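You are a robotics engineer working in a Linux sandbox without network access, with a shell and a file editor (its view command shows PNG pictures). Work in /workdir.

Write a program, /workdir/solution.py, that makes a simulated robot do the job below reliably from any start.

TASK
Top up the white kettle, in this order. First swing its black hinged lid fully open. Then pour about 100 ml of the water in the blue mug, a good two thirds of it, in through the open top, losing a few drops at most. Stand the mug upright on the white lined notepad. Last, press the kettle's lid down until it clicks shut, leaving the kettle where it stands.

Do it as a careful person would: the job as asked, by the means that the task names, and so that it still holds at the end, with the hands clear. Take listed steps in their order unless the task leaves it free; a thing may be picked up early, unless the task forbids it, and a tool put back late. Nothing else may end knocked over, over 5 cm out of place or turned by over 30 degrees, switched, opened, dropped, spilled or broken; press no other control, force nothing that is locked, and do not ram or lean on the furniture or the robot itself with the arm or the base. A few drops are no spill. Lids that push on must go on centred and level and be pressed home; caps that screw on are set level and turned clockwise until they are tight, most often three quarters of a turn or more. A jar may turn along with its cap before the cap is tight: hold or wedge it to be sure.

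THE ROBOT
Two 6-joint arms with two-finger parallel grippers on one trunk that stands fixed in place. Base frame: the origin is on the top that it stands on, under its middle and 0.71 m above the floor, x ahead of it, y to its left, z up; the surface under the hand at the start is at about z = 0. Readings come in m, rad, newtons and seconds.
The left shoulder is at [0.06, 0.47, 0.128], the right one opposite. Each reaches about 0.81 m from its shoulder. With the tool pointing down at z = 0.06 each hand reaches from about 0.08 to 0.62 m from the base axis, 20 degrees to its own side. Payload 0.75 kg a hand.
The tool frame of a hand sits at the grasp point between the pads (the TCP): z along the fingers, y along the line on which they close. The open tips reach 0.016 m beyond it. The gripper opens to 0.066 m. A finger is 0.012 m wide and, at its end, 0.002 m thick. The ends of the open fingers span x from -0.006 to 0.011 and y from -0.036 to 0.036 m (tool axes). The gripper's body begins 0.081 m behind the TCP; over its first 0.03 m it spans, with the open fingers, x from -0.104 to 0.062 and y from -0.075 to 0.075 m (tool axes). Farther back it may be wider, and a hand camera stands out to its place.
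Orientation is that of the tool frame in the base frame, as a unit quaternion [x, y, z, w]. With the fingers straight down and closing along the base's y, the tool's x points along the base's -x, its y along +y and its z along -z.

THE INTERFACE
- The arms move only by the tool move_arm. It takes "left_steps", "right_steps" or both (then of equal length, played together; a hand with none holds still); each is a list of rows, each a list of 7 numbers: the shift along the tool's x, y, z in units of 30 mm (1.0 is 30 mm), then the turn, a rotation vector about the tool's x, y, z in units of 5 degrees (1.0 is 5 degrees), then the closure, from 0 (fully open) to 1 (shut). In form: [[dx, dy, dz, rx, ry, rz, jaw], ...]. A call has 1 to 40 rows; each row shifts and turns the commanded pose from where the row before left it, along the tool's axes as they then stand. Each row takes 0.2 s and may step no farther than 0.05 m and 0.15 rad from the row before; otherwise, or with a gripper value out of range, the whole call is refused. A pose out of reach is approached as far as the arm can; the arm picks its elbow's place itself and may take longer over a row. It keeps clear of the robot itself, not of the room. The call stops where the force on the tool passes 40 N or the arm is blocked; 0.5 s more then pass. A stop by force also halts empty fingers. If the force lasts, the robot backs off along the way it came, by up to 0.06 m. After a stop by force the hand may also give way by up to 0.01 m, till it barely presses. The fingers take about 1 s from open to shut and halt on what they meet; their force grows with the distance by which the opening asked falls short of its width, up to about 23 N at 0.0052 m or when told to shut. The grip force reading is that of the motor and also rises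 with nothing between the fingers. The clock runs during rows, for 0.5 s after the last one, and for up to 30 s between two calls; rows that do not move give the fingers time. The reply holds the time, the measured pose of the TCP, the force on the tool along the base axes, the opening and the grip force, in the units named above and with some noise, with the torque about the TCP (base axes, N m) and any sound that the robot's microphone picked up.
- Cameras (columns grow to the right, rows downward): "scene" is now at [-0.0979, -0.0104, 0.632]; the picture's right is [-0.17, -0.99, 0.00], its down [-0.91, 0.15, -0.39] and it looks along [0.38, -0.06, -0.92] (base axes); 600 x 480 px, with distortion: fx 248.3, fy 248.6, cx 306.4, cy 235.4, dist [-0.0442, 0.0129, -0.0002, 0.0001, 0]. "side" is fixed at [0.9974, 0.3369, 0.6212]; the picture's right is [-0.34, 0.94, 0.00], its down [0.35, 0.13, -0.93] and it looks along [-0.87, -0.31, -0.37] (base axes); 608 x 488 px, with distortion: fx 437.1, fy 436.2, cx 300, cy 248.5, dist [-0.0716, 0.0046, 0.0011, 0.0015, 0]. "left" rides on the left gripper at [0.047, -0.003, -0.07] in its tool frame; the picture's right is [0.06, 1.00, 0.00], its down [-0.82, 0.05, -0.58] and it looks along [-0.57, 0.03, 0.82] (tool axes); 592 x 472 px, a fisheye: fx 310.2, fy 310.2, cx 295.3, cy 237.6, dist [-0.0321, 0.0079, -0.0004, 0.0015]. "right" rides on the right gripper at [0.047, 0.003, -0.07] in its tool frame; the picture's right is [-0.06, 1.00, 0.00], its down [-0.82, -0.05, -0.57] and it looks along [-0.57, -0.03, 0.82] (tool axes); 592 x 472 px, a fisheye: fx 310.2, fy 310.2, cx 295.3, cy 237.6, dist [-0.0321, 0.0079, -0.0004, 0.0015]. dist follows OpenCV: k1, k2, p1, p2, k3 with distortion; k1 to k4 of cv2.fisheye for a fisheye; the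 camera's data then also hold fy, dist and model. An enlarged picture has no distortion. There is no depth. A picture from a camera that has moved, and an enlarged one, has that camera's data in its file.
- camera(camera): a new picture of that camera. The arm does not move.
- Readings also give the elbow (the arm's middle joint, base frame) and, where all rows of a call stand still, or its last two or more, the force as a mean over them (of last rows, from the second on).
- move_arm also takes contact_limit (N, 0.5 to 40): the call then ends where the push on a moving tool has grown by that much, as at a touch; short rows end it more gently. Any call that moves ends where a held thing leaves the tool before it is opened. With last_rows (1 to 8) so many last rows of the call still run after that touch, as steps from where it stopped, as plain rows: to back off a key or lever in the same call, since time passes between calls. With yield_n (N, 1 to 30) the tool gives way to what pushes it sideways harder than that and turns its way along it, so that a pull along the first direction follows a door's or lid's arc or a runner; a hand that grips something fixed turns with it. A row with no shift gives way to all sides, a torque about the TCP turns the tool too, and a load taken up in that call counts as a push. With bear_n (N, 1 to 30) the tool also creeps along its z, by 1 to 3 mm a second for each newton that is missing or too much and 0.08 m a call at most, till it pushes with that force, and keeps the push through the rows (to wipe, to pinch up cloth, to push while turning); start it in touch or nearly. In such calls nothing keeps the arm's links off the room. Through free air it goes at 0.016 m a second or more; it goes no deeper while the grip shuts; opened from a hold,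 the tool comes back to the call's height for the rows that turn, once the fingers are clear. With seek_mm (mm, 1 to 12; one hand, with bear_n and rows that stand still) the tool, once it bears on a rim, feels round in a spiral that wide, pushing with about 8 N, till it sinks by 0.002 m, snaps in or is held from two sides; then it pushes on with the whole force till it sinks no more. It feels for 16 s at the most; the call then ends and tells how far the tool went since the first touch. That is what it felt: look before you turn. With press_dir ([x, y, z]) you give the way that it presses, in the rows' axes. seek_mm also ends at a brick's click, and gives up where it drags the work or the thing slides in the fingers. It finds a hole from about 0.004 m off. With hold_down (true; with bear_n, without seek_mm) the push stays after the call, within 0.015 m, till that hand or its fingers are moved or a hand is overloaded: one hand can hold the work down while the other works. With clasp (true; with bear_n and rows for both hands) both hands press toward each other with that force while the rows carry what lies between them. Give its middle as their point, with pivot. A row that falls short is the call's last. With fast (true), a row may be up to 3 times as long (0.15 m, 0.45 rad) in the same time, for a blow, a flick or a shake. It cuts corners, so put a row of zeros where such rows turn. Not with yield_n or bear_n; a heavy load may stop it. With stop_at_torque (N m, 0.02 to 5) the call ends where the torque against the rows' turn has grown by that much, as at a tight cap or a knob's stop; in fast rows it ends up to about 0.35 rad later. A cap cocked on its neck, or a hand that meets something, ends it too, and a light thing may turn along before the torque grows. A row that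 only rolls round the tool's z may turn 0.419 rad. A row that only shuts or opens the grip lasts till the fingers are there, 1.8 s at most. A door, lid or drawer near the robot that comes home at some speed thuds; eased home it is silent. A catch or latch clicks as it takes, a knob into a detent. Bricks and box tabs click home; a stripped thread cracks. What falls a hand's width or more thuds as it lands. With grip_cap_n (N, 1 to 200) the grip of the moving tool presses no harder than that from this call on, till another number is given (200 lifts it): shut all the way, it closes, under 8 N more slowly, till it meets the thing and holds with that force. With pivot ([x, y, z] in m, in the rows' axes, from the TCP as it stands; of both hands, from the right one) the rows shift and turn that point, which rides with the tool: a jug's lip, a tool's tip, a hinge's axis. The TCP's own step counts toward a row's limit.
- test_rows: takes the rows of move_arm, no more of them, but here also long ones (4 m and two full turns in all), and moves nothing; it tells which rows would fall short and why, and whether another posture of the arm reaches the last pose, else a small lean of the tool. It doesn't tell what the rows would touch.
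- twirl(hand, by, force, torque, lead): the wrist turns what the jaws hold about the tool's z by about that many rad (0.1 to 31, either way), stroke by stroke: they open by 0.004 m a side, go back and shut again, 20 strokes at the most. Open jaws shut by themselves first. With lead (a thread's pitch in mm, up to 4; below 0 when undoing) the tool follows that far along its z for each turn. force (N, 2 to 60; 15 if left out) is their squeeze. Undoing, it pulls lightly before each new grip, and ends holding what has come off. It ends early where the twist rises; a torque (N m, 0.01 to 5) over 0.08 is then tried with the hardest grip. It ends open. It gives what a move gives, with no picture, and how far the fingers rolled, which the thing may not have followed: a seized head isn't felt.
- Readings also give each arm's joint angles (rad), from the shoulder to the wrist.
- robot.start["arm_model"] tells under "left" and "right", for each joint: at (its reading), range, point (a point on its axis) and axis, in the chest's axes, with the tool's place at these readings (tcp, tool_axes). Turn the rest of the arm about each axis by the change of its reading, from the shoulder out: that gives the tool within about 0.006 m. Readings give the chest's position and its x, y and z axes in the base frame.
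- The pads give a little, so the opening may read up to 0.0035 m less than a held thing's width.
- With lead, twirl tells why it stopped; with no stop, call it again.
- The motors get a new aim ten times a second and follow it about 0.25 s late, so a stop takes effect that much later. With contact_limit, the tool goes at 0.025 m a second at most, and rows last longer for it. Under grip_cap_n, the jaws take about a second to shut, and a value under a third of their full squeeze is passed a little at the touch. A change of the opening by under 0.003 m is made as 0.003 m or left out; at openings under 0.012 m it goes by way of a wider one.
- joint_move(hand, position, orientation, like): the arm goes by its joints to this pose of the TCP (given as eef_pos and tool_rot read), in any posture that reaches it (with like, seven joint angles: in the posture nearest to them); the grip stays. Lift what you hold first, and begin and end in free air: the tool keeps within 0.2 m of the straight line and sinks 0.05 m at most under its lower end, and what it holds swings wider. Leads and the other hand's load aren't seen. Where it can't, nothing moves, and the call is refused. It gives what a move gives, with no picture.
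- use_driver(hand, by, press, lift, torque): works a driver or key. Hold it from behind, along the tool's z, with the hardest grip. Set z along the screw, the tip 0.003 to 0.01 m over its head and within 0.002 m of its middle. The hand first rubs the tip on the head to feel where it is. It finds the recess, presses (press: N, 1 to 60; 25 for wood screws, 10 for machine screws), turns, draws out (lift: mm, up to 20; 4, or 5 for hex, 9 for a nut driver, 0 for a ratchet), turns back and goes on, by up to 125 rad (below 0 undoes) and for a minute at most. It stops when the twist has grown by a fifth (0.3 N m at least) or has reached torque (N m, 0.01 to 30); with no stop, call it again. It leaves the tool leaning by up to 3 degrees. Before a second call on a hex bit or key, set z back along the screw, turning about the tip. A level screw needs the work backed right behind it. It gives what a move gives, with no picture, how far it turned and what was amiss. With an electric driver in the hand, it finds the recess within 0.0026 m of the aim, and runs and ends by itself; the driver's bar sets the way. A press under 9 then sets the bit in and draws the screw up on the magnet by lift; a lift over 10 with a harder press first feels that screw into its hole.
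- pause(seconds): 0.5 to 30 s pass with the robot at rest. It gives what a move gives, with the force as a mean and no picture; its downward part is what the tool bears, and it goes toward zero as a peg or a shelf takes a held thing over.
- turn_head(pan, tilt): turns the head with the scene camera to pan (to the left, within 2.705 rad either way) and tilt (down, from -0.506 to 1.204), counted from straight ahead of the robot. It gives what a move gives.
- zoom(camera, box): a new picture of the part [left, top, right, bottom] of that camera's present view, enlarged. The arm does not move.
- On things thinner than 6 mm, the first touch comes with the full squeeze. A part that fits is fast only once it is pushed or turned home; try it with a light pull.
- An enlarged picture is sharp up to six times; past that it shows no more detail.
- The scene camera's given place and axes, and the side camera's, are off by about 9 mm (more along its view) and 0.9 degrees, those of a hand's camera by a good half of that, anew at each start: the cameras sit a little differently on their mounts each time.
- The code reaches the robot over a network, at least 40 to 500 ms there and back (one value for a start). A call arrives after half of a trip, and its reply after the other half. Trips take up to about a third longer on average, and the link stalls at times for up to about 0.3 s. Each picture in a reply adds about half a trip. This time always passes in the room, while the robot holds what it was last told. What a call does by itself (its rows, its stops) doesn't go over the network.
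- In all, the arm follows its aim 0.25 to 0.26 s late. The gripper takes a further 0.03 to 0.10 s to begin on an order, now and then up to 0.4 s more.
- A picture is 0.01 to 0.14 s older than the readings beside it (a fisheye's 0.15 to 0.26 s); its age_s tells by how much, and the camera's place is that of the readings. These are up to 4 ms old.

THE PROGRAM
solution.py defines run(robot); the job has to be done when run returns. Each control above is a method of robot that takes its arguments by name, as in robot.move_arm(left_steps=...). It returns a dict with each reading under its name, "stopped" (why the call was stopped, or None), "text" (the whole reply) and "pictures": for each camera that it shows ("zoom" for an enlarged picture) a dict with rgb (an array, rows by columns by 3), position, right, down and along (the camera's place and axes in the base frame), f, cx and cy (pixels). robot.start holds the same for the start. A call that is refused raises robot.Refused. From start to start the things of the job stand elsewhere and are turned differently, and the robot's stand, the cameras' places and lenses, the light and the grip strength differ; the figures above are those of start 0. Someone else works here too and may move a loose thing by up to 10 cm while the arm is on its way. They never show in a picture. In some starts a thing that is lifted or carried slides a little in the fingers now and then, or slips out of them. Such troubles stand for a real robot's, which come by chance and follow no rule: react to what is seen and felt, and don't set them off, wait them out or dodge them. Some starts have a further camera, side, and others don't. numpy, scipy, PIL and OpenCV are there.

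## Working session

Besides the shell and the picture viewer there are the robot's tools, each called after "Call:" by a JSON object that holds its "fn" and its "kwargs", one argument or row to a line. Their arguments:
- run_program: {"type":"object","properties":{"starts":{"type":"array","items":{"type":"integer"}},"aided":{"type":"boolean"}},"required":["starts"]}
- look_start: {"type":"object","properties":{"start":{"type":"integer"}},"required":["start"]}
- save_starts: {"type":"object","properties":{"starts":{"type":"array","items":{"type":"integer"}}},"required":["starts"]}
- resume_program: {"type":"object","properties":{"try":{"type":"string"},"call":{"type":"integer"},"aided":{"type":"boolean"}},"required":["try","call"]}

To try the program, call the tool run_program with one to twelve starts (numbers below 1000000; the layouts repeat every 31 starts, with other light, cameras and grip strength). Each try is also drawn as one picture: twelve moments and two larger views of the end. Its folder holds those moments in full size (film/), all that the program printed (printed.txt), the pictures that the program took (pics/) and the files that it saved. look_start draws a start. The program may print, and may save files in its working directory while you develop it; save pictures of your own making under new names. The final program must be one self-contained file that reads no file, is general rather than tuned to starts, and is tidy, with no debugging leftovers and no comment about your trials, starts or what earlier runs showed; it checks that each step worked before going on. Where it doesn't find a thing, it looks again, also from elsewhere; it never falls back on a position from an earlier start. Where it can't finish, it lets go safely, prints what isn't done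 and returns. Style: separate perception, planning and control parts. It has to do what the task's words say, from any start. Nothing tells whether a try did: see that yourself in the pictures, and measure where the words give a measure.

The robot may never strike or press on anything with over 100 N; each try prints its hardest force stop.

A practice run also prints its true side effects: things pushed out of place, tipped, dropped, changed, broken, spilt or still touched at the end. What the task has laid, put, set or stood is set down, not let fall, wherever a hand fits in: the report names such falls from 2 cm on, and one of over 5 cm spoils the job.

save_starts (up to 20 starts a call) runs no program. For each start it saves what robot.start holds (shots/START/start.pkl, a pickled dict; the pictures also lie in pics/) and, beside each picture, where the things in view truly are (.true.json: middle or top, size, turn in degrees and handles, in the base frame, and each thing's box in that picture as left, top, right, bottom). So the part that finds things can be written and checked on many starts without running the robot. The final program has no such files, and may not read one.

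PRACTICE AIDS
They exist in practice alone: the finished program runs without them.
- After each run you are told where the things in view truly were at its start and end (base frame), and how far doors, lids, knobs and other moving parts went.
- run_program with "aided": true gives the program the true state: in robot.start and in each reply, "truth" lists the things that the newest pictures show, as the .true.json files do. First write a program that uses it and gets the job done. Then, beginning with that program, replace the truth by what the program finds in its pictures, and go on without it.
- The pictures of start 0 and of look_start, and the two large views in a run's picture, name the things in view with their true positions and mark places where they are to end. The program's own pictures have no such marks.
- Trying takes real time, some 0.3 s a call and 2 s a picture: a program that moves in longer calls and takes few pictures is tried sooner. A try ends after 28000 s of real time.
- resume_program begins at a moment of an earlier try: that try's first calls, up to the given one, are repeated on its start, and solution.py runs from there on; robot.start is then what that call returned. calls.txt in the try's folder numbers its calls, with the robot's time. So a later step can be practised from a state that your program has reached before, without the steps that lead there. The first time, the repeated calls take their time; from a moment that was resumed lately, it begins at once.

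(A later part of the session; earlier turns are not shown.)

Call:
{"fn": "run_program", "kwargs": {
  "starts": [193,195,196,197,198,199,200,201,202,203,204,205]
}}

```text
start 193: the program ran to its end; ended at 215 s after 101 calls; force stops 0; side effects: none; picture: runs/047_start193/film.png
truly, at the start (base frame, m): kettle lid middle [0.277, 0.0, 0.199], turned to -0.0 degrees (shut 0.0, open 82.0); mug middle [0.032, -0.201, 0.048], turned 47.0 degrees; kettle middle [0.286, 0.027, 0.098], turned 72.0 degrees; scribble pad middle [0.273, -0.331, 0.005], turned 158.0 degrees; thick black marker middle [0.332, 0.503, 0.008], turned -97.0 degrees; long double marker cap middle [0.302, 0.483, 0.006], turned 81.0 degrees; broad pen nib middle [0.276, 0.466, 0.004], turned to 0.0 degrees (shut 0.0, open 2.0); grey twin-tip pen middle [0.337, 0.456, 0.004], turned -100.0 degrees; peach gel pen middle [0.346, 0.465, 0.005], turned -99.0 degrees; black sign pen middle [0.357, 0.439, 0.005], turned -99.0 degrees; black double marker middle [0.367, 0.472, 0.005], turned -99.0 degrees; black brush pen middle [0.373, 0.484, 0.005], turned -98.0 degrees; olive gel pen middle [0.333, 0.529, 0.004], turned -94.0 degrees; wooden pen tray middle [0.285, -0.55, 0.012], turned 0.0 degrees; frosted gel pen middle [0.3, 0.381, 0.004], turned -97.0 degrees; grey rollerball pen middle [0.334, 0.565, 0.005], turned -92.0 degrees
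truly, at the end (base frame, m): kettle lid middle [0.276, 0.001, 0.199], turned to -0.0 degrees (shut 0.0, open 82.0); mug middle [0.257, -0.336, 0.058], turned -139.0 degrees; kettle middle [0.285, 0.027, 0.098], turned 72.0 degrees; scribble pad middle [0.273, -0.331, 0.005], turned 158.0 degrees; thick black marker middle [0.332, 0.503, 0.008], turned -97.0 degrees; long double marker cap middle [0.302, 0.483, 0.006], turned 81.0 degrees; broad pen nib middle [0.276, 0.466, 0.004], turned to 0.0 degrees (shut 0.0, open 2.0); grey twin-tip pen middle [0.337, 0.456, 0.004], turned -100.0 degrees; peach gel pen middle [0.346, 0.465, 0.005], turned -99.0 degrees; black sign pen middle [0.357, 0.439, 0.005], turned -99.0 degrees; black double marker middle [0.367, 0.472, 0.005], turned -99.0 degrees; black brush pen middle [0.373, 0.484, 0.005], turned -98.0 degrees; olive gel pen middle [0.333, 0.529, 0.004], turned -94.0 degrees; wooden pen tray middle [0.285, -0.55, 0.012], turned 0.0 degrees; grey rollerball pen middle [0.334, 0.565, 0.005], turned -92.0 degrees; frosted gel pen middle [0.3, 0.381, 0.004], turned -97.0 degrees
truly, parts that move: kettle lid turns from 0 (shut) to 82 (open) degrees: -0 at the start, -0 to 82 on the way, -0 at the end; broad pen nib turns from 0 (shut) to 2 (open) degrees: 0 at the start, 0 to 0 on the way, 0 at the end; kettle switch turns from 0 (shut) to 14 (open) degrees: -0 at the start, -0 to -0 on the way, 0 at the end; pen button slides from 0 (shut) to 5 (open) mm: -0 at the start, -0 to -0 on the way, -0 at the end; right table drawer slides from 0 (shut) to 280 (open) mm: 0 at the start, 0 to 0 on the way, 0 at the end
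poured about 101 of 136 ml
All steps are done.

start 195: the program ran to its end; ended at 289 s after 150 calls; force stops 0; side effects: none; picture: runs/047_start195/film.png
truly, at the start (base frame, m): kettle lid middle [0.445, 0.039, 0.199], turned to -0.0 degrees (shut 0.0, open 82.0); mug middle [0.107, -0.168, 0.048], turned 157.0 degrees; kettle middle [0.453, 0.012, 0.098], turned -72.0 degrees; scribble pad middle [0.329, -0.28, 0.005], turned 42.0 degrees; thick black marker middle [0.332, 0.503, 0.008], turned -97.0 degrees; long double marker cap middle [0.302, 0.483, 0.006], turned 81.0 degrees; broad pen nib middle [0.276, 0.466, 0.004], turned to 0.0 degrees (shut 0.0, open 2.0); grey twin-tip pen middle [0.337, 0.456, 0.004], turned -100.0 degrees; peach gel pen middle [0.346, 0.465, 0.005], turned -99.0 degrees; black double marker middle [0.367, 0.472, 0.005], turned -99.0 degrees; black sign pen middle [0.357, 0.439, 0.005], turned -99.0 degrees; olive gel pen middle [0.333, 0.529, 0.004], turned -94.0 degrees; black brush pen middle [0.373, 0.484, 0.005], turned -98.0 degrees; wooden pen tray middle [0.285, -0.55, 0.012], turned 0.0 degrees; grey rollerball pen middle [0.334, 0.565, 0.005], turned -92.0 degrees; frosted gel pen middle [0.3, 0.381, 0.004], turned -97.0 degrees
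truly, at the end (base frame, m): kettle lid middle [0.445, 0.038, 0.199], turned to -0.0 degrees (shut 0.0, open 82.0); mug middle [0.339, -0.294, 0.058], turned -62.0 degrees; kettle middle [0.452, 0.011, 0.098], turned -74.0 degrees; scribble pad middle [0.329, -0.28, 0.005], turned 42.0 degrees; long double marker cap middle [0.302, 0.483, 0.006], turned 81.0 degrees; broad pen nib middle [0.276, 0.466, 0.004], turned to 0.0 degrees (shut 0.0, open 2.0); thick black marker middle [0.332, 0.503, 0.008], turned -97.0 degrees; wooden pen tray middle [0.285, -0.55, 0.012], turned 0.0 degrees; grey twin-tip pen middle [0.337, 0.456, 0.004], turned -100.0 degrees; peach gel pen middle [0.346, 0.465, 0.005], turned -99.0 degrees; black sign pen middle [0.357, 0.439, 0.005], turned -99.0 degrees; black double marker middle [0.367, 0.472, 0.005], turned -99.0 degrees; olive gel pen middle [0.333, 0.529, 0.004], turned -94.0 degrees; black brush pen middle [0.373, 0.484, 0.005], turned -98.0 degrees; frosted gel pen middle [0.3, 0.381, 0.004], turned -97.0 degrees; grey rollerball pen middle [0.334, 0.565, 0.005], turned -92.0 degrees
truly, parts that move: kettle lid turns from 0 (shut) to 82 (open) degrees: -0 at the start, -0 to 82 on the way, -0 at the end; broad pen nib turns from 0 (shut) to 2 (open) degrees: 0 at the start, 0 to 0 on the way, 0 at the end; kettle switch turns from 0 (shut) to 14 (open) degrees: -0 at the start, -0 to -0 on the way, 0 at the end; right table drawer slides from 0 (shut) to 280 (open) mm: 0 at the start, 0 to 0 on the way, 0 at the end
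poured about 104 of 136 ml
All steps are done.

start 196: the program ran to its end; ended at 190 s after 97 calls; force stops 0; side effects: none; picture: runs/047_start196/film.png
truly, at the start (base frame, m): kettle lid middle [0.222, -0.122, 0.199], turned to -0.0 degrees (shut 0.0, open 82.0); mug middle [0.049, -0.269, 0.048], turned 109.0 degrees; kettle middle [0.223, -0.15, 0.098], turned -86.0 degrees; scribble pad middle [0.349, -0.432, 0.005], turned -91.0 degrees; grey rollerball pen middle [0.334, 0.465, 0.005], turned -92.0 degrees; thick black marker middle [0.332, 0.403, 0.008], turned -97.0 degrees; olive gel pen middle [0.333, 0.429, 0.004], turned -94.0 degrees; pen holder middle [0.477, 0.475, 0.051], turned -84.0 degrees; long double marker cap middle [0.302, 0.383, 0.006], turned 81.0 degrees; black brush pen middle [0.373, 0.384, 0.005], turned -98.0 degrees; broad pen nib middle [0.276, 0.366, 0.004], turned to 0.0 degrees (shut 0.0, open 2.0); black double marker middle [0.367, 0.372, 0.005], turned -99.0 degrees; peach gel pen middle [0.346, 0.365, 0.005], turned -99.0 degrees; aqua click pen middle [0.399, 0.406, 0.005], turned -104.0 degrees; grey twin-tip pen middle [0.337, 0.356, 0.004], turned -100.0 degrees; black sign pen middle [0.357, 0.339, 0.005], turned -99.0 degrees
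truly, at the end (base frame, m): kettle lid middle [0.221, -0.123, 0.199], turned to -0.0 degrees (shut 0.0, open 82.0); mug middle [0.369, -0.422, 0.058], turned 40.0 degrees; kettle middle [0.223, -0.151, 0.098], turned -85.0 degrees; scribble pad middle [0.349, -0.432, 0.005], turned -91.0 degrees; grey rollerball pen middle [0.334, 0.465, 0.005], turned -92.0 degrees; thick black marker middle [0.332, 0.403, 0.008], turned -97.0 degrees; olive gel pen middle [0.333, 0.429, 0.004], turned -94.0 degrees; pen holder middle [0.477, 0.475, 0.051], turned -84.0 degrees; long double marker cap middle [0.302, 0.383, 0.006], turned 81.0 degrees; black brush pen middle [0.373, 0.384, 0.005], turned -98.0 degrees; broad pen nib middle [0.276, 0.366, 0.004], turned to 0.0 degrees (shut 0.0, open 2.0); black double marker middle [0.367, 0.372, 0.005], turned -99.0 degrees; peach gel pen middle [0.346, 0.365, 0.005], turned -99.0 degrees; aqua click pen middle [0.399, 0.406, 0.005], turned -104.0 degrees; grey twin-tip pen middle [0.337, 0.356, 0.004], turned -100.0 degrees; black sign pen middle [0.357, 0.339, 0.005], turned -99.0 degrees
truly, parts that move: kettle lid turns from 0 (shut) to 82 (open) degrees: -0 at the start, -0 to 82 on the way, -0 at the end; broad pen nib turns from 0 (shut) to 2 (open) degrees: 0 at the start, 0 to 0 on the way, 0 at the end; kettle switch turns from 0 (shut) to 14 (open) degrees: -0 at the start, -0 to -0 on the way, 0 at the end; right table drawer slides from 0 (shut) to 280 (open) mm: 0 at the start, 0 to 0 on the way, 0 at the end
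poured about 102 of 136 ml
All steps are done.

start 197: the program ran to its end; ended at 173 s after 101 calls; force stops 0; side effects: none; picture: runs/047_start197/film.png
truly, at the start (base frame, m): kettle lid middle [0.257, -0.018, 0.199], turned to -0.0 degrees (shut 0.0, open 82.0); mug middle [0.085, -0.209, 0.048], turned -66.0 degrees; kettle middle [0.25, 0.009, 0.098], turned 107.0 degrees; scribble pad middle [0.333, -0.326, 0.005], turned 131.0 degrees; long double marker cap middle [0.302, 0.483, 0.006], turned 81.0 degrees; thick black marker middle [0.332, 0.503, 0.008], turned -97.0 degrees; broad pen nib middle [0.276, 0.466, 0.004], turned to 0.0 degrees (shut 0.0, open 2.0); grey twin-tip pen middle [0.337, 0.456, 0.004], turned -100.0 degrees; peach gel pen middle [0.346, 0.465, 0.005], turned -99.0 degrees; black sign pen middle [0.357, 0.439, 0.005], turned -99.0 degrees; black double marker middle [0.367, 0.472, 0.005], turned -99.0 degrees; black brush pen middle [0.373, 0.484, 0.005], turned -98.0 degrees; olive gel pen middle [0.333, 0.529, 0.004], turned -94.0 degrees; frosted gel pen middle [0.3, 0.381, 0.004], turned -97.0 degrees; grey rollerball pen middle [0.334, 0.565, 0.005], turned -92.0 degrees; aqua click pen middle [0.399, 0.506, 0.005], turned -104.0 degrees
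truly, at the end (base frame, m): kettle lid middle [0.257, -0.018, 0.199], turned to -0.0 degrees (shut 0.0, open 82.0); mug middle [0.328, -0.342, 0.058], turned -100.0 degrees; kettle middle [0.25, 0.009, 0.098], turned 107.0 degrees; scribble pad middle [0.333, -0.326, 0.005], turned 131.0 degrees; thick black marker middle [0.332, 0.503, 0.008], turned -97.0 degrees; long double marker cap middle [0.302, 0.483, 0.006], turned 81.0 degrees; broad pen nib middle [0.276, 0.466, 0.004], turned to 0.0 degrees (shut 0.0, open 2.0); grey twin-tip pen middle [0.337, 0.456, 0.004], turned -100.0 degrees; peach gel pen middle [0.346, 0.465, 0.005], turned -99.0 degrees; black double marker middle [0.367, 0.472, 0.005], turned -99.0 degrees; black sign pen middle [0.357, 0.439, 0.005], turned -99.0 degrees; olive gel pen middle [0.333, 0.529, 0.004], turned -94.0 degrees; black brush pen middle [0.373, 0.484, 0.005], turned -98.0 degrees; grey rollerball pen middle [0.334, 0.565, 0.005], turned -92.0 degrees; aqua click pen middle [0.399, 0.506, 0.005], turned -104.0 degrees; frosted gel pen middle [0.3, 0.381, 0.004], turned -97.0 degrees
truly, parts that move: kettle lid turns from 0 (shut) to 82 (open) degrees: -0 at the start, -0 to 82 on the way, -0 at the end; broad pen nib turns from 0 (shut) to 2 (open) degrees: 0 at the start, 0 to 0 on the way, 0 at the end; kettle switch turns from 0 (shut) to 14 (open) degrees: -0 at the start, -0 to -0 on the way, 0 at the end; right table drawer slides from 0 (shut) to 280 (open) mm: 0 at the start, 0 to 0 on the way, 0 at the end
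poured about 98 of 136 ml
All steps are done.

start 198: the program ran to its end; ended at 177 s after 100 calls; force stops 0; side effects: none; picture: runs/047_start198/film.png
truly, at the start (base frame, m): kettle lid middle [0.223, -0.018, 0.199], turned to -0.0 degrees (shut 0.0, open 82.0); mug middle [0.115, -0.199, 0.048], turned -51.0 degrees; kettle middle [0.251, -0.013, 0.098], turned 11.0 degrees; scribble pad middle [0.496, -0.368, 0.005], turned 2.0 degrees; thick black marker middle [0.332, 0.503, 0.008], turned -97.0 degrees; long double marker cap middle [0.302, 0.483, 0.006], turned 81.0 degrees; broad pen nib middle [0.276, 0.466, 0.004], turned to 0.0 degrees (shut 0.0, open 2.0); grey twin-tip pen middle [0.337, 0.456, 0.004], turned -100.0 degrees; peach gel pen middle [0.346, 0.465, 0.005], turned -99.0 degrees; black sign pen middle [0.357, 0.439, 0.005], turned -99.0 degrees; black double marker middle [0.367, 0.472, 0.005], turned -99.0 degrees; black brush pen middle [0.373, 0.484, 0.005], turned -98.0 degrees; olive gel pen middle [0.333, 0.529, 0.004], turned -94.0 degrees; wooden pen tray middle [0.285, -0.55, 0.012], turned 0.0 degrees; frosted gel pen middle [0.3, 0.381, 0.004], turned -97.0 degrees; grey rollerball pen middle [0.334, 0.565, 0.005], turned -92.0 degrees
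truly, at the end (base frame, m): kettle lid middle [0.223, -0.018, 0.199], turned to -0.0 degrees (shut 0.0, open 82.0); mug middle [0.49, -0.355, 0.058], turned 140.0 degrees; kettle middle [0.251, -0.013, 0.098], turned 11.0 degrees; scribble pad middle [0.496, -0.368, 0.005], turned 2.0 degrees; thick black marker middle [0.332, 0.503, 0.008], turned -97.0 degrees; long double marker cap middle [0.302, 0.483, 0.006], turned 81.0 degrees; broad pen nib middle [0.276, 0.466, 0.004], turned to 0.0 degrees (shut 0.0, open 2.0); grey twin-tip pen middle [0.337, 0.456, 0.004], turned -100.0 degrees; peach gel pen middle [0.346, 0.465, 0.005], turned -99.0 degrees; black sign pen middle [0.357, 0.439, 0.005], turned -99.0 degrees; black double marker middle [0.367, 0.472, 0.005], turned -99.0 degrees; wooden pen tray middle [0.285, -0.55, 0.012], turned 0.0 degrees; black brush pen middle [0.373, 0.484, 0.005], turned -98.0 degrees; olive gel pen middle [0.333, 0.529, 0.004], turned -94.0 degrees; frosted gel pen middle [0.3, 0.381, 0.004], turned -97.0 degrees; grey rollerball pen middle [0.334, 0.565, 0.005], turned -92.0 degrees
truly, parts that move: kettle lid turns from 0 (shut) to 82 (open) degrees: -0 at the start, -0 to 82 on the way, -0 at the end; broad pen nib turns from 0 (shut) to 2 (open) degrees: 0 at the start, 0 to 0 on the way, 0 at the end; kettle switch turns from 0 (shut) to 14 (open) degrees: -0 at the start, -0 to -0 on the way, 0 at the end; right table drawer slides from 0 (shut) to 280 (open) mm: 0 at the start, 0 to 0 on the way, 0 at the end
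poured about 100 of 138 ml
All steps are done.

start 199: the program ran to its end; ended at 167 s after 99 calls; force stops 0; side effects: none; picture: runs/047_start199/film.png
truly, at the start (base frame, m): kettle lid middle [0.28, 0.019, 0.199], turned to -0.0 degrees (shut 0.0, open 82.0); mug middle [0.082, -0.212, 0.048], turned -138.0 degrees; kettle middle [0.308, 0.011, 0.098], turned -14.0 degrees; scribble pad middle [0.285, -0.224, 0.005], turned -89.0 degrees; grey twin marker middle [0.324, 0.426, 0.011], turned -88.0 degrees; wooden pen tray middle [0.285, -0.45, 0.012], turned 0.0 degrees; short grey twin marker cap middle [0.26, 0.424, 0.011], turned 92.0 degrees; frosted gel pen middle [0.3, 0.481, 0.004], turned -97.0 degrees; blue gel pen middle [0.29, 0.414, 0.009], turned -89.0 degrees; white gel pen middle [0.286, 0.456, 0.004], turned -90.0 degrees; long grey twin marker cap middle [0.363, 0.427, 0.012], turned -88.0 degrees; black charcoal pencil middle [0.308, 0.441, 0.004], turned -88.0 degrees; red twin marker middle [0.323, 0.432, 0.005], turned -88.0 degrees; white gel pen cap middle [0.34, 0.456, 0.004], turned -90.0 degrees; blue gel pen cap middle [0.35, 0.416, 0.009], turned -89.0 degrees; red gel pen middle [0.293, 0.42, 0.004], turned -88.0 degrees
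truly, at the end (base frame, m): kettle lid middle [0.282, 0.019, 0.199], turned to -0.0 degrees (shut 0.0, open 82.0); mug middle [0.285, -0.208, 0.058], turned 119.0 degrees; kettle middle [0.309, 0.012, 0.098], turned -14.0 degrees; scribble pad middle [0.285, -0.224, 0.005], turned -89.0 degrees; grey twin marker middle [0.324, 0.426, 0.011], turned -88.0 degrees; wooden pen tray middle [0.285, -0.45, 0.012], turned 0.0 degrees; short grey twin marker cap middle [0.26, 0.424, 0.011], turned 92.0 degrees; frosted gel pen middle [0.3, 0.481, 0.004], turned -97.0 degrees; blue gel pen middle [0.29, 0.414, 0.009], turned -89.0 degrees; white gel pen middle [0.286, 0.456, 0.004], turned -90.0 degrees; long grey twin marker cap middle [0.363, 0.427, 0.012], turned -88.0 degrees; black charcoal pencil middle [0.308, 0.441, 0.004], turned -88.0 degrees; red twin marker middle [0.323, 0.432, 0.005], turned -88.0 degrees; white gel pen cap middle [0.34, 0.456, 0.004], turned -90.0 degrees; blue gel pen cap middle [0.35, 0.416, 0.009], turned -89.0 degrees; red gel pen middle [0.293, 0.42, 0.004], turned -88.0 degrees
truly, parts that move: kettle lid turns from 0 (shut) to 82 (open) degrees: -0 at the start, -0 to 82 on the way, -0 at the end; kettle switch turns from 0 (shut) to 14 (open) degrees: -0 at the start, -0 to -0 on the way, 0 at the end; right table drawer slides from 0 (shut) to 280 (open) mm: 0 at the start, 0 to 0 on the way, 0 at the end
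poured about 102 of 137 ml
All steps are done.

start 200: the program ran to its end; ended at 332 s after 153 calls; force stops 0; side effects: none; picture: runs/047_start200/film.png
truly, at the start (base frame, m): kettle lid middle [0.392, 0.072, 0.199], turned to -0.0 degrees (shut 0.0, open 82.0); mug middle [0.032, -0.156, 0.048], turned 92.0 degrees; kettle middle [0.365, 0.065, 0.098], turned -164.0 degrees; scribble pad middle [0.243, -0.255, 0.005], turned -72.0 degrees; grey twin marker middle [0.324, 0.426, 0.011], turned -88.0 degrees; wooden pen tray middle [0.285, -0.45, 0.012], turned 0.0 degrees; short grey twin marker cap middle [0.26, 0.424, 0.011], turned 92.0 degrees; frosted gel pen middle [0.3, 0.481, 0.004], turned -97.0 degrees; blue gel pen middle [0.29, 0.414, 0.009], turned -89.0 degrees; white gel pen middle [0.286, 0.456, 0.004], turned -90.0 degrees; long grey twin marker cap middle [0.363, 0.427, 0.012], turned -88.0 degrees; black charcoal pencil middle [0.308, 0.441, 0.004], turned -88.0 degrees; red twin marker middle [0.323, 0.432, 0.005], turned -88.0 degrees; white gel pen cap middle [0.34, 0.456, 0.004], turned -90.0 degrees; blue gel pen cap middle [0.35, 0.416, 0.009], turned -89.0 degrees; red gel pen middle [0.293, 0.42, 0.004], turned -88.0 degrees
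truly, at the end (base frame, m): kettle lid middle [0.39, 0.072, 0.199], turned to -0.0 degrees (shut 0.0, open 82.0); mug middle [0.227, -0.253, 0.058], turned -174.0 degrees; kettle middle [0.363, 0.065, 0.098], turned -165.0 degrees; scribble pad middle [0.243, -0.255, 0.005], turned -72.0 degrees; grey twin marker middle [0.324, 0.426, 0.011], turned -88.0 degrees; short grey twin marker cap middle [0.26, 0.424, 0.011], turned 92.0 degrees; blue gel pen middle [0.29, 0.414, 0.009], turned -89.0 degrees; frosted gel pen middle [0.3, 0.481, 0.004], turned -97.0 degrees; white gel pen middle [0.286, 0.456, 0.004], turned -90.0 degrees; black charcoal pencil middle [0.308, 0.441, 0.004], turned -88.0 degrees; long grey twin marker cap middle [0.363, 0.427, 0.012], turned -88.0 degrees; wooden pen tray middle [0.285, -0.45, 0.012], turned 0.0 degrees; red twin marker middle [0.323, 0.432, 0.005], turned -88.0 degrees; white gel pen cap middle [0.34, 0.456, 0.004], turned -90.0 degrees; blue gel pen cap middle [0.35, 0.416, 0.009], turned -89.0 degrees; red gel pen middle [0.293, 0.42, 0.004], turned -88.0 degrees
truly, parts that move: kettle lid turns from 0 (shut) to 82 (open) degrees: -0 at the start, -0 to 82 on the way, -0 at the end; kettle switch turns from 0 (shut) to 14 (open) degrees: -0 at the start, -0 to -0 on the way, 0 at the end; right table drawer slides from 0 (shut) to 280 (open) mm: 0 at the start, 0 to 0 on the way, 0 at the end
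poured about 101 of 136 ml
All steps are done.

start 201: the program ran to its end; ended at 229 s after 128 calls; force stops 0; side effects: none; picture: runs/047_start201/film.png
truly, at the start (base frame, m): kettle lid middle [0.38, 0.08, 0.199], turned to -0.0 degrees (shut 0.0, open 82.0); mug middle [0.144, 0.015, 0.048], turned 96.0 degrees; kettle middle [0.407, 0.07, 0.098], turned -20.0 degrees; scribble pad middle [0.39, -0.256, 0.005], turned -1.0 degrees; grey twin marker middle [0.324, 0.426, 0.011], turned -88.0 degrees; wooden pen tray middle [0.285, -0.45, 0.012], turned 0.0 degrees; short grey twin marker cap middle [0.26, 0.424, 0.011], turned 92.0 degrees; frosted gel pen middle [0.3, 0.481, 0.004], turned -97.0 degrees; blue gel pen middle [0.29, 0.414, 0.009], turned -89.0 degrees; white gel pen middle [0.286, 0.456, 0.004], turned -90.0 degrees; long grey twin marker cap middle [0.363, 0.427, 0.012], turned -88.0 degrees; black charcoal pencil middle [0.308, 0.441, 0.004], turned -88.0 degrees; red twin marker middle [0.323, 0.432, 0.005], turned -88.0 degrees; white gel pen cap middle [0.34, 0.456, 0.004], turned -90.0 degrees; blue gel pen cap middle [0.35, 0.416, 0.009], turned -89.0 degrees; red gel pen middle [0.293, 0.42, 0.004], turned -88.0 degrees
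truly, at the end (base frame, m): kettle lid middle [0.381, 0.08, 0.199], turned to -0.0 degrees (shut 0.0, open 82.0); mug middle [0.387, -0.24, 0.058], turned 120.0 degrees; kettle middle [0.407, 0.07, 0.098], turned -19.0 degrees; scribble pad middle [0.39, -0.256, 0.005], turned -1.0 degrees; wooden pen tray middle [0.285, -0.45, 0.012], turned 0.0 degrees; grey twin marker middle [0.324, 0.426, 0.011], turned -88.0 degrees; short grey twin marker cap middle [0.26, 0.424, 0.011], turned 92.0 degrees; blue gel pen middle [0.29, 0.414, 0.009], turned -89.0 degrees; frosted gel pen middle [0.3, 0.481, 0.004], turned -97.0 degrees; white gel pen middle [0.286, 0.456, 0.004], turned -90.0 degrees; long grey twin marker cap middle [0.363, 0.427, 0.012], turned -88.0 degrees; black charcoal pencil middle [0.308, 0.441, 0.004], turned -88.0 degrees; red twin marker middle [0.323, 0.432, 0.005], turned -88.0 degrees; blue gel pen cap middle [0.35, 0.416, 0.009], turned -89.0 degrees; red gel pen middle [0.293, 0.42, 0.004], turned -88.0 degrees; short red twin marker cap middle [0.258, 0.43, 0.004], turned 92.0 degrees
truly, parts that move: kettle lid turns from 0 (shut) to 82 (open) degrees: -0 at the start, -0 to 82 on the way, -0 at the end; kettle switch turns from 0 (shut) to 14 (open) degrees: -0 at the start, -0 to -0 on the way, 0 at the end; right table drawer slides from 0 (shut) to 280 (open) mm: 0 at the start, 0 to 0 on the way, 0 at the end
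poured about 97 of 136 ml
All steps are done.

start 202: the program ran to its end; ended at 299 s after 154 calls; force stops 0; side effects: none; picture: runs/047_start202/film.png
truly, at the start (base frame, m): kettle lid middle [0.256, 0.123, 0.199], turned to -0.0 degrees (shut 0.0, open 82.0); mug middle [0.026, -0.14, 0.048], turned 64.0 degrees; kettle middle [0.238, 0.102, 0.098], turned -130.0 degrees; scribble pad middle [0.33, -0.198, 0.005], turned 134.0 degrees; grey twin marker middle [0.324, 0.426, 0.011], turned -88.0 degrees; wooden pen tray middle [0.285, -0.45, 0.012], turned 0.0 degrees; short grey twin marker cap middle [0.26, 0.424, 0.011], turned 92.0 degrees; blue gel pen middle [0.29, 0.414, 0.009], turned -89.0 degrees; frosted gel pen middle [0.3, 0.481, 0.004], turned -97.0 degrees; white gel pen middle [0.286, 0.456, 0.004], turned -90.0 degrees; long grey twin marker cap middle [0.363, 0.427, 0.012], turned -88.0 degrees; black charcoal pencil middle [0.308, 0.441, 0.004], turned -88.0 degrees; red twin marker middle [0.323, 0.432, 0.005], turned -88.0 degrees; white gel pen cap middle [0.34, 0.456, 0.004], turned -90.0 degrees; blue gel pen cap middle [0.35, 0.416, 0.009], turned -89.0 degrees; red gel pen middle [0.293, 0.42, 0.004], turned -88.0 degrees
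truly, at the end (base frame, m): kettle lid middle [0.257, 0.122, 0.199], turned to -0.0 degrees (shut 0.0, open 82.0); mug middle [0.329, -0.189, 0.058], turned 138.0 degrees; kettle middle [0.238, 0.101, 0.098], turned -130.0 degrees; scribble pad middle [0.33, -0.198, 0.005], turned 134.0 degrees; grey twin marker middle [0.324, 0.426, 0.011], turned -88.0 degrees; short grey twin marker cap middle [0.26, 0.424, 0.011], turned 92.0 degrees; frosted gel pen middle [0.3, 0.481, 0.004], turned -97.0 degrees; blue gel pen middle [0.29, 0.414, 0.009], turned -89.0 degrees; white gel pen middle [0.286, 0.456, 0.004], turned -90.0 degrees; black charcoal pencil middle [0.308, 0.441, 0.004], turned -88.0 degrees; long grey twin marker cap middle [0.363, 0.427, 0.012], turned -88.0 degrees; red twin marker middle [0.323, 0.432, 0.005], turned -88.0 degrees; white gel pen cap middle [0.34, 0.456, 0.004], turned -90.0 degrees; wooden pen tray middle [0.285, -0.45, 0.012], turned 0.0 degrees; blue gel pen cap middle [0.35, 0.416, 0.009], turned -89.0 degrees; red gel pen middle [0.293, 0.42, 0.004], turned -88.0 degrees
truly, parts that move: kettle lid turns from 0 (shut) to 82 (open) degrees: -0 at the start, -0 to 82 on the way, -0 at the end; kettle switch turns from 0 (shut) to 14 (open) degrees: -0 at the start, -0 to -0 on the way, 0 at the end; right table drawer slides from 0 (shut) to 280 (open) mm: 0 at the start, 0 to 0 on the way, 0 at the end
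poured about 100 of 137 ml
All steps are done.

start 203: the program ran to its end; ended at 189 s after 100 calls; force stops 0; side effects: none; picture: runs/047_start203/film.png
truly, at the start (base frame, m): kettle lid middle [0.179, 0.111, 0.199], turned to -0.0 degrees (shut 0.0, open 82.0); mug middle [0.008, -0.211, 0.048], turned -153.0 degrees; kettle middle [0.207, 0.116, 0.098], turned 10.0 degrees; scribble pad middle [0.202, -0.246, 0.005], turned -172.0 degrees; grey twin marker middle [0.324, 0.426, 0.011], turned -88.0 degrees; wooden pen tray middle [0.285, -0.45, 0.012], turned 0.0 degrees; short grey twin marker cap middle [0.26, 0.424, 0.011], turned 92.0 degrees; blue gel pen middle [0.29, 0.414, 0.009], turned -89.0 degrees; frosted gel pen middle [0.3, 0.481, 0.004], turned -97.0 degrees; white gel pen middle [0.286, 0.456, 0.004], turned -90.0 degrees; long grey twin marker cap middle [0.363, 0.427, 0.012], turned -88.0 degrees; black charcoal pencil middle [0.308, 0.441, 0.004], turned -88.0 degrees; red twin marker middle [0.323, 0.432, 0.005], turned -88.0 degrees; white gel pen cap middle [0.34, 0.456, 0.004], turned -90.0 degrees; blue gel pen cap middle [0.35, 0.416, 0.009], turned -89.0 degrees; red gel pen middle [0.293, 0.42, 0.004], turned -88.0 degrees
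truly, at the end (base frame, m): kettle lid middle [0.178, 0.11, 0.199], turned to -0.0 degrees (shut 0.0, open 82.0); mug middle [0.208, -0.226, 0.058], turned 118.0 degrees; kettle middle [0.205, 0.114, 0.098], turned 11.0 degrees; scribble pad middle [0.202, -0.246, 0.005], turned -172.0 degrees; grey twin marker middle [0.324, 0.426, 0.011], turned -88.0 degrees; short grey twin marker cap middle [0.26, 0.424, 0.011], turned 92.0 degrees; frosted gel pen middle [0.3, 0.481, 0.004], turned -97.0 degrees; blue gel pen middle [0.29, 0.414, 0.009], turned -89.0 degrees; white gel pen middle [0.286, 0.456, 0.004], turned -90.0 degrees; long grey twin marker cap middle [0.363, 0.427, 0.012], turned -88.0 degrees; black charcoal pencil middle [0.308, 0.441, 0.004], turned -88.0 degrees; white gel pen cap middle [0.34, 0.456, 0.004], turned -90.0 degrees; blue gel pen cap middle [0.35, 0.416, 0.009], turned -89.0 degrees; wooden pen tray middle [0.285, -0.45, 0.012], turned 0.0 degrees; red gel pen middle [0.293, 0.42, 0.004], turned -88.0 degrees; dark sketching pencil middle [0.319, 0.409, 0.004], turned -90.0 degrees
truly, parts that move: kettle lid turns from 0 (shut) to 82 (open) degrees: -0 at the start, -0 to 82 on the way, -0 at the end; kettle switch turns from 0 (shut) to 14 (open) degrees: -0 at the start, -0 to -0 on the way, 0 at the end; right table drawer slides from 0 (shut) to 280 (open) mm: 0 at the start, 0 to 0 on the way, 0 at the end
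poured about 103 of 136 ml
All steps are done.

start 204: the program ran to its end; ended at 195 s after 100 calls; force stops 0; side effects: none; picture: runs/047_start204/film.png
truly, at the start (base frame, m): kettle lid middle [0.294, -0.059, 0.199], turned to -0.0 degrees (shut 0.0, open 82.0); mug middle [0.101, -0.148, 0.048], turned -124.0 degrees; kettle middle [0.294, -0.031, 0.098], turned 89.0 degrees; scribble pad middle [0.367, -0.27, 0.005], turned 169.0 degrees; thick black marker middle [0.332, 0.503, 0.008], turned -97.0 degrees; long double marker cap middle [0.302, 0.483, 0.006], turned 81.0 degrees; broad pen nib middle [0.276, 0.466, 0.004], turned to 0.0 degrees (shut 0.0, open 2.0); grey twin-tip pen middle [0.337, 0.456, 0.004], turned -100.0 degrees; peach gel pen middle [0.346, 0.465, 0.005], turned -99.0 degrees; black sign pen middle [0.357, 0.439, 0.005], turned -99.0 degrees; black double marker middle [0.367, 0.472, 0.005], turned -99.0 degrees; black brush pen middle [0.373, 0.484, 0.005], turned -98.0 degrees; olive gel pen middle [0.333, 0.529, 0.004], turned -94.0 degrees; wooden pen tray middle [0.285, -0.55, 0.012], turned 0.0 degrees; frosted gel pen middle [0.3, 0.381, 0.004], turned -97.0 degrees; grey rollerball pen middle [0.334, 0.565, 0.005], turned -92.0 degrees
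truly, at the end (base frame, m): kettle lid middle [0.293, -0.059, 0.199], turned to -0.0 degrees (shut 0.0, open 82.0); mug middle [0.372, -0.281, 0.058], turned -39.0 degrees; kettle middle [0.294, -0.031, 0.098], turned 89.0 degrees; scribble pad middle [0.367, -0.27, 0.005], turned 169.0 degrees; thick black marker middle [0.332, 0.503, 0.008], turned -97.0 degrees; long double marker cap middle [0.302, 0.483, 0.006], turned 81.0 degrees; broad pen nib middle [0.276, 0.466, 0.004], turned to 0.0 degrees (shut 0.0, open 2.0); grey twin-tip pen middle [0.337, 0.456, 0.004], turned -100.0 degrees; peach gel pen middle [0.346, 0.465, 0.005], turned -99.0 degrees; black sign pen middle [0.357, 0.439, 0.005], turned -99.0 degrees; black double marker middle [0.367, 0.472, 0.005], turned -99.0 degrees; olive gel pen middle [0.333, 0.529, 0.004], turned -94.0 degrees; black brush pen middle [0.373, 0.484, 0.005], turned -98.0 degrees; wooden pen tray middle [0.285, -0.55, 0.012], turned 0.0 degrees; frosted gel pen middle [0.3, 0.381, 0.004], turned -97.0 degrees; grey rollerball pen middle [0.334, 0.565, 0.005], turned -92.0 degrees
truly, parts that move: kettle lid turns from 0 (shut) to 82 (open) degrees: -0 at the start, -0 to 82 on the way, -0 at the end; broad pen nib turns from 0 (shut) to 2 (open) degrees: 0 at the start, 0 to 0 on the way, 0 at the end; kettle switch turns from 0 (shut) to 14 (open) degrees: -0 at the start, -0 to -0 on the way, 0 at the end; right table drawer slides from 0 (shut) to 280 (open) mm: 0 at the start, 0 to 0 on the way, 0 at the end
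poured about 100 of 137 ml
All steps are done.

start 205: the program ran to its end; ended at 287 s after 151 calls; force stops 0; side effects: none; picture: runs/047_start205/film.png
truly, at the start (base frame, m): kettle lid middle [0.348, 0.129, 0.199], turned to -0.0 degrees (shut 0.0, open 82.0); mug middle [0.115, -0.143, 0.048], turned 166.0 degrees; kettle middle [0.337, 0.103, 0.098], turned -113.0 degrees; scribble pad middle [0.326, -0.241, 0.005], turned -150.0 degrees; grey twin marker middle [0.324, 0.426, 0.011], turned -88.0 degrees; short grey twin marker cap middle [0.26, 0.424, 0.011], turned 92.0 degrees; wooden pen tray middle [0.285, -0.45, 0.012], turned 0.0 degrees; blue gel pen middle [0.29, 0.414, 0.009], turned -89.0 degrees; frosted gel pen middle [0.3, 0.481, 0.004], turned -97.0 degrees; white gel pen middle [0.286, 0.456, 0.004], turned -90.0 degrees; long grey twin marker cap middle [0.363, 0.427, 0.012], turned -88.0 degrees; black charcoal pencil middle [0.308, 0.441, 0.004], turned -88.0 degrees; red twin marker middle [0.323, 0.432, 0.005], turned -88.0 degrees; white gel pen cap middle [0.34, 0.456, 0.004], turned -90.0 degrees; blue gel pen cap middle [0.35, 0.416, 0.009], turned -89.0 degrees; red gel pen middle [0.293, 0.42, 0.004], turned -88.0 degrees
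truly, at the end (base frame, m): kettle lid middle [0.348, 0.13, 0.199], turned to -0.0 degrees (shut 0.0, open 82.0); mug middle [0.346, -0.256, 0.058], turned -21.0 degrees; kettle middle [0.337, 0.104, 0.098], turned -112.0 degrees; scribble pad middle [0.326, -0.241, 0.005], turned -150.0 degrees; grey twin marker middle [0.324, 0.426, 0.011], turned -88.0 degrees; short grey twin marker cap middle [0.26, 0.424, 0.011], turned 92.0 degrees; blue gel pen middle [0.29, 0.414, 0.009], turned -89.0 degrees; frosted gel pen middle [0.3, 0.481, 0.004], turned -97.0 degrees; white gel pen middle [0.286, 0.456, 0.004], turned -90.0 degrees; long grey twin marker cap middle [0.363, 0.427, 0.012], turned -88.0 degrees; black charcoal pencil middle [0.308, 0.441, 0.004], turned -88.0 degrees; blue gel pen cap middle [0.35, 0.416, 0.009], turned -89.0 degrees; red gel pen middle [0.293, 0.42, 0.004], turned -88.0 degrees; wooden pen tray middle [0.285, -0.45, 0.012], turned 0.0 degrees; dark sketching pencil middle [0.319, 0.409, 0.004], turned -90.0 degrees; black fine liner middle [0.321, 0.401, 0.004], turned -90.0 degrees
truly, parts that move: kettle lid turns from 0 (shut) to 82 (open) degrees: -0 at the start, -0 to 82 on the way, -0 at the end; kettle switch turns from 0 (shut) to 14 (open) degrees: -0 at the start, -0 to -0 on the way, 0 at the end; right table drawer slides from 0 (shut) to 280 (open) mm: 0 at the start, 0 to 0 on the way, 0 at the end
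poured about 103 of 137 ml
All steps are done.
```

```bash
cd /workdir; cat exp/drops.py; python exp/drops.py 047
```

```text
"""before/after difference of the scene camera's film, for drops on the table"""
import glob,cv2,numpy as np,sys
runs=[r for pat in sys.argv[1:] for r in sorted(glob.glob('runs/'+pat+'*'))]
ims=[]
for r in runs:
    fs=sorted(glob.glob(r+'/film/*.png'))
    b=cv2.imread(fs[-1]).astype(np.float32)
    cands=[cv2.imread(f).astype(np.float32) for f in fs[1:4]]
    a=min(cands,key=lambda a:np.abs(a-b).mean())
    d=cv2.GaussianBlur((b-a*np.median(b)/np.median(a)).mean(2),(0,0),0.7)
    im=np.clip(128+10*d,0,255).astype(np.uint8)[70:290,130:430]
    im=cv2.cvtColor(im,cv2.COLOR_GRAY2BGR); cv2.putText(im,r[5:],(3,14),0,0.5,(0,255,255),1); ims.append(im)
n=6
while len(ims)%n: ims.append(ims[0]*0)
cv2.imwrite('view/t.png',np.vstack([np.hstack(ims[i:i+n]) for i in range(0,len(ims),n)]))
```

Call:
{"fn": "run_program", "kwargs": {
  "starts": [3,8,29]
}}

```text
start 3: the simulator could not run this start; take another

start 8: the simulator could not run this start; take another

start 29: the simulator could not run this start; take another
```

View /workdir/view/t.png

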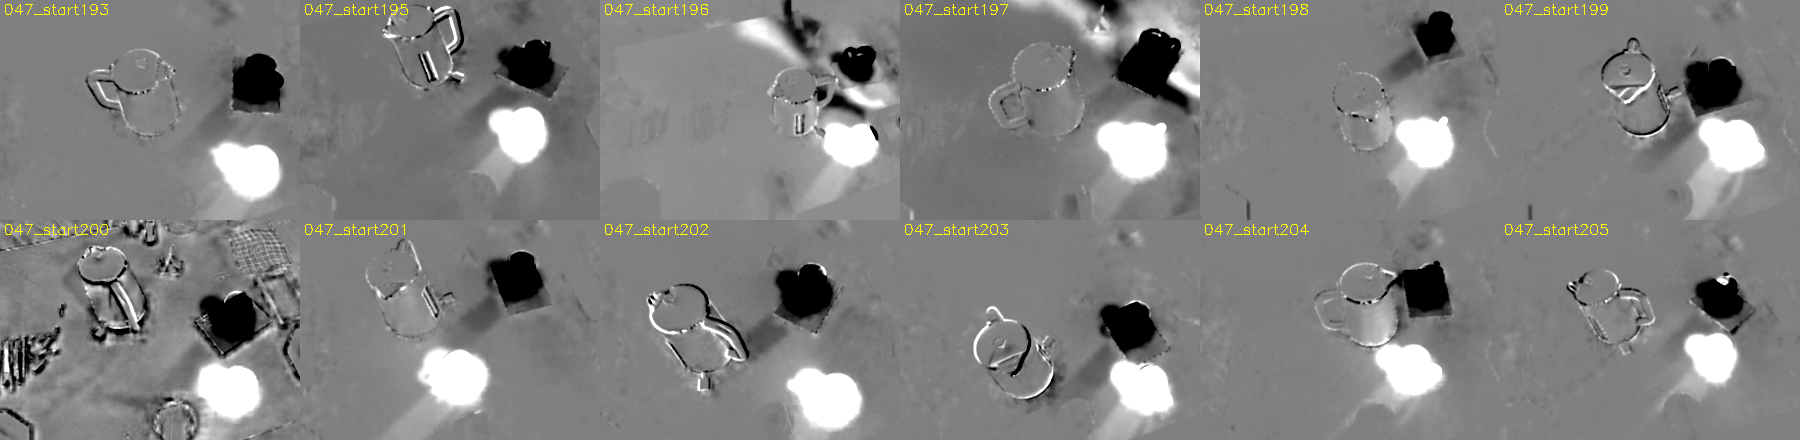

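View /workdir/runs/047_start200/film.png

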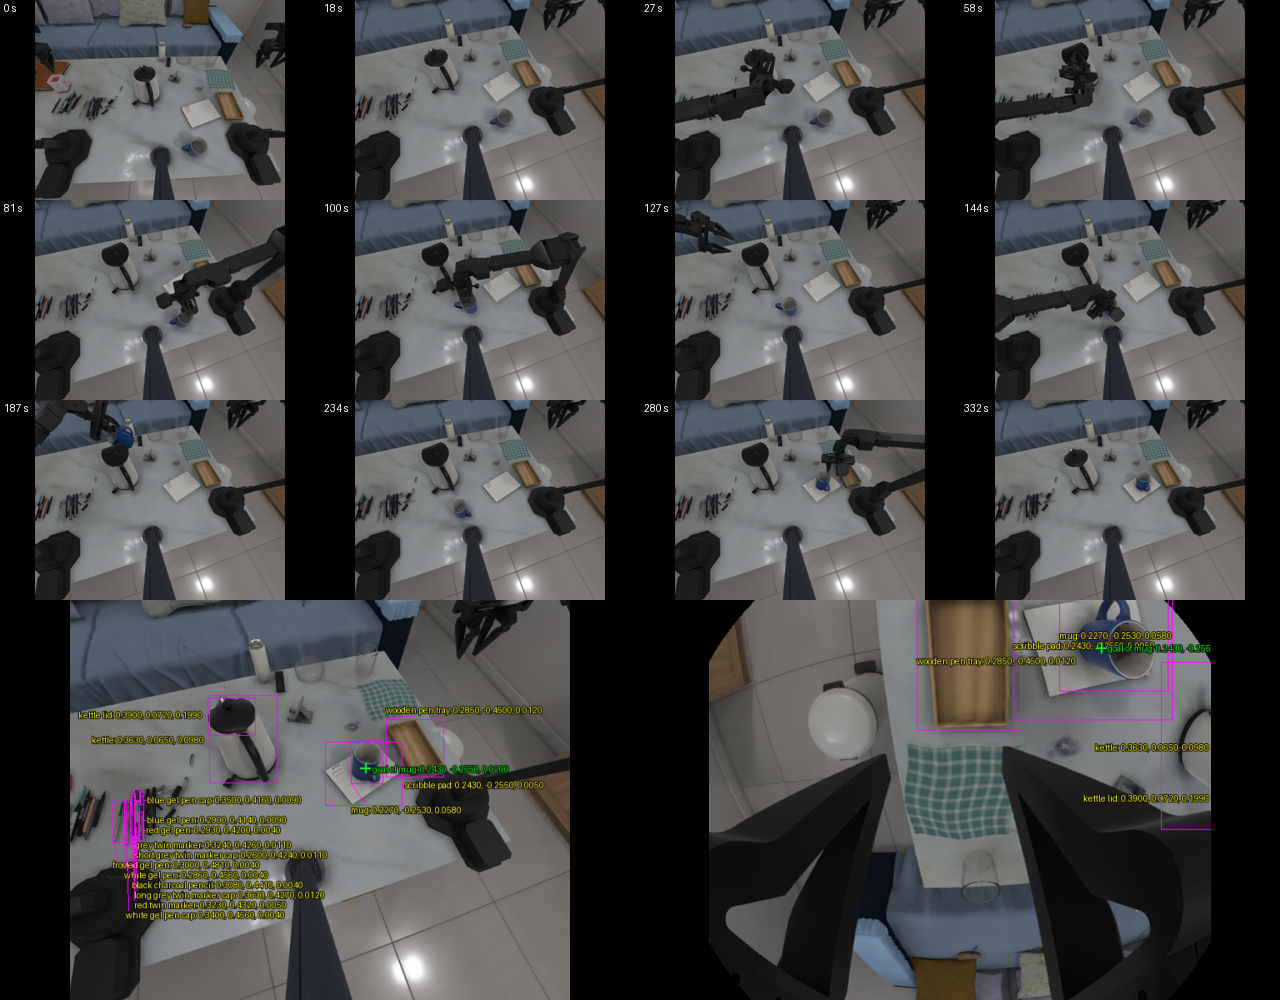

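```bash
cd /workdir; cat src/d_water.py; cat exp/t_level0.py | head -40; grep -h "poured about" runs/*/printed.txt | awk '{print $5}' | sort -n | uniq -c
```

```text
# =====================================================================================
# Perception: the water in the mug, the lid's angle and bare spots on the table
# =====================================================================================

MUG_FLOOR = 0.007


def bore(height):
    """The mug's inner radius."""
    return 0.0328 + 0.022 * height


def water_below(level, tilt=0.0):
    """The ml under a plane that meets the mug's wall at this level on the side that it tilts to."""
    heights = np.linspace(MUG_FLOOR, level, 200)
    radius = bore(heights)
    chord = np.clip((bore(level) - (level - heights) / np.tan(tilt + 1e-9)) / radius, -1, 1)
    return 1e6 * (level - MUG_FLOOR) * np.mean(radius**2 * (np.arccos(chord) - chord * np.sqrt(1 - chord**2)))


def tilt_holding(ml):
    """The tilt at which the mug holds just this much."""
    tilts = np.linspace(88, 20, 69) * DEG
    return np.interp(ml, [water_below(MUG_HEIGHT, tilt) for tilt in tilts], tilts)


def water_seen(view, mug):
    """The ml in a nearly upright mug, or None. Its inner wall looks bluer under the waterline, and brighter."""
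    eye, up = carry(inverse(mug), view.eye), mug[2, :3]
    out = heading(bearing(eye) + np.pi + np.linspace(-1.2, 1.2, 90))
    levels = np.arange(MUG_FLOOR, 0.072, 0.00025)[:, None]
    heights = levels - bore(levels) * (out @ up) / up[2]
    wall = bore(heights)[..., None] * out + heights[..., None] * Z
    pixels = view.project(carry(mug, wall))
    through = wall + (eye - wall) * ((MUG_HEIGHT - heights) / (eye[2] - heights))[..., None]
    shown = view.shows(pixels) & (radius_of(through) < 0.033)
    values, reach = uniform_filter1d([sample(image, pixels) for image in view.channels], 8, axis=1), 6
    changes = np.clip(values[:, : -2 * reach] - values[:, 2 * reach:], -1, 1)
    both = shown[: -2 * reach] & shown[2 * reach:]
    steps = ((changes[BLUE] - 0.3 * changes[DARK]) * both).sum(1) / (both.sum(1) + 3)
    best = np.argmax(steps)
    if steps[best] < 0.12:
        return None
    weights = np.maximum(steps - 0.6 * steps[best], 0) * (np.abs(np.arange(len(steps)) - best) < 2 * reach)
    return water_below(np.average(levels[reach:-reach, 0], weights=weights))


def lid_angle_seen(views, kettle, supposed):
    """The angle at which the lid stands, 0 if it is down, or None if the pictures do not tell.

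    A raised lid's outline is sought only beside the kettle's top and handle, which are black either way."""
    for view in views:
        for hull in kettle_hulls(0.0)[1:]:
            view.hide(carry(kettle, hull))
    angles, agreement, counts = np.arange(60, 88, 2) * DEG, [], []
    for angle in angles:
        shape = kettle_shape(angle, body=False)
        step, shown = np.hstack([steps_across(view, edges_for(view, shape, kettle), kettle, 0.002) for view in views])
        agreement.append(step @ shown / (shown.sum() + 5) * (1 + 0.15 * (abs(angle - supposed) < DEG)))
        counts.append(shown.sum())
    if max(agreement) > 0.45:
        return angles[np.argmax(agreement)]
    return 0.0 if min(counts[-4:]) >= 12 and max(agreement) < 0.25 else None


class Table:
    """A map of where the table has been seen to be bare. The pad counts as bare, since the mug passes over it."""

    CELL = 0.005
    POINTS = np.arange(-0.12, 0.62, CELL)[:, None, None] * X + np.arange(-0.6, 0.6, CELL)[:, None] * Y

    def __init__(self):
        self.bare = np.zeros(self.POINTS.shape[:2], bool)
        self.margins = np.zeros(self.bare.shape)

    def learn(self, view, mug, pad):
        """Clutter is darker than the top round it, or of another hue. Hidden parts stay as they were known."""
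        pixels = view.project(self.POINTS)
        shown, departures = view.shows(pixels), []
        for image in view.channels:
            values = sample(image, pixels)
            values = np.where(shown, values - np.median(values[shown]), 0)
            usual = cv2.medianBlur((128 + 20 * values).clip(0, 255).astype(np.uint8), 51) / 20 - 6.4
            departures.append(values - usual.clip(-1, 1))
        self.bare = np.where(shown, np.abs(departures[BLUE]) + np.maximum(departures[DARK], 0) < 1.3, self.bare)
        self.bare |= from_pad(carry(inverse(pad), self.POINTS)) < 0.018
        for way in ([] if mug is None else [0.04 * Z, (view.eye - self.POINTS) * 0.08 / view.eye[2]]):
            self.bare |= from_mug(carry(inverse(mug), self.POINTS + way)) < 0.022
        self.margins = self.CELL * distance_transform_edt(np.pad(self.bare, 1))[1:-1, 1:-1]

    def margin(self, points):
        """How far the bare top reaches round the spots under these points."""
        cells = np.rint((points - self.POINTS[0, 0])[..., :2] / self.CELL).astype(int)
        cells = cells.clip(0, np.subtract(self.bare.shape, 1))
        return self.margins[cells[..., 0], cells[..., 1]]


for f in 'src/a_geometry.py src/b_kinematics.py src/b_solids.py src/c_camera.py src/c_outlines.py src/d_survey.py dev.py'.split(): exec(open(f).read())
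def unwrap(v,M):
    z=np.arange(0.002,0.085,0.00025); near=bearing(carry(inverse(M),v.eye)); b=near+np.pi+np.linspace(-2.2,2.2,220)
    P=heading(b)[None]*(0.0332+0.022*z)[:,None,None]+z[:,None,None]*Z
    eye=carry(inverse(M),v.eye); hit=P+(eye-P)*((0.095-P[...,2:])/(eye[2]-P[...,2:]))
    px=v.project(carry(M,P.reshape(-1,3)).reshape(P.shape)); ok=v.shows(px)&(radius_of(hit)<0.0335)
    im=sample(v.rgb.astype(np.float32),px); return im,ok
out=[]
def add(v,M,tag):
    im,ok=unwrap(v,M); g=im.mean(2); m=np.median(g[ok]); a=np.clip(im/m*110,0,255)*ok[...,None]
    c=(im[...,2]-im[...,0])/(g+5); c=np.clip(128+(c-np.median(c[ok]))*800,0,255)*ok
    o=np.hstack([a[...,::-1],np.repeat(c[...,None],3,2)]).astype(np.uint8)[::-1].copy(); cv2.putText(o,tag,(5,20),0,0.6,(0,255,0),1); out.append(o)
for s,run,idx in ((0,'013_start0',(72,75,83,85)),(7,'013_start7',(72,75,83,85)),(18,'012_start18',(24,26,32,68,72,87))):
    st=pickle.load(open(f'shots/{s}/start.pkl','rb')); S=Survey(st); S.observe_fingers(S.view('right',st['pictures']['right']))
    L=pickle.load(open(f'runs/{run}/log.pkl','rb'))
    files=sorted(glob.glob(f'runs/{run}/pics/*_right.png'))
    files=files[1:5] if s!=18 else [f'runs/{run}/pics/{i:03d}_right.png' for i in idx]
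    for j,f in enumerate(files):
        p=pic(f); v=S.view('right',p); held=j>=2 and not(s==18 and j==5); S.gap['right']=0.004 if held else 0.04
        T=S.tool('right'); best=None
        for flip in (1,-1):
          for back in ([0] if held else [0.07,0.035]):
            for yaw in np.arange(0,360,45):
                c=carry(T,[0.005,flip*0.0365,0.016+back+0.062]); M=pose(c)@T@pose(-0*Z)*1; M=pose(c,turn_of(T@spin(X,np.pi)))@spin(Z,yaw*DEG)
                S.anchors.pop('mug',None); S.mask(v,'mug')
                sc=contrast(v,edges_for(v,mug_shape,M),M,0.004)
                if best is None or sc>best[0]: best=(sc,M)
        F=fit_shape(v,mug_shape,best[1],np.diag(spread_of(0.006,[3,3,20])**2)); print(s,f,round(F.share,2),round(tilt_of(F.pose)/DEG,1))
        add(v,F.pose,f'{s} {os.path.basename(f)}')
grid(out,4,460,aspect=0.76)
      1 116
      1 117
      1 132
      5 134
     18 135
     42 136
     46 137
     21 138
     12 139
      3 140
      1 142
```

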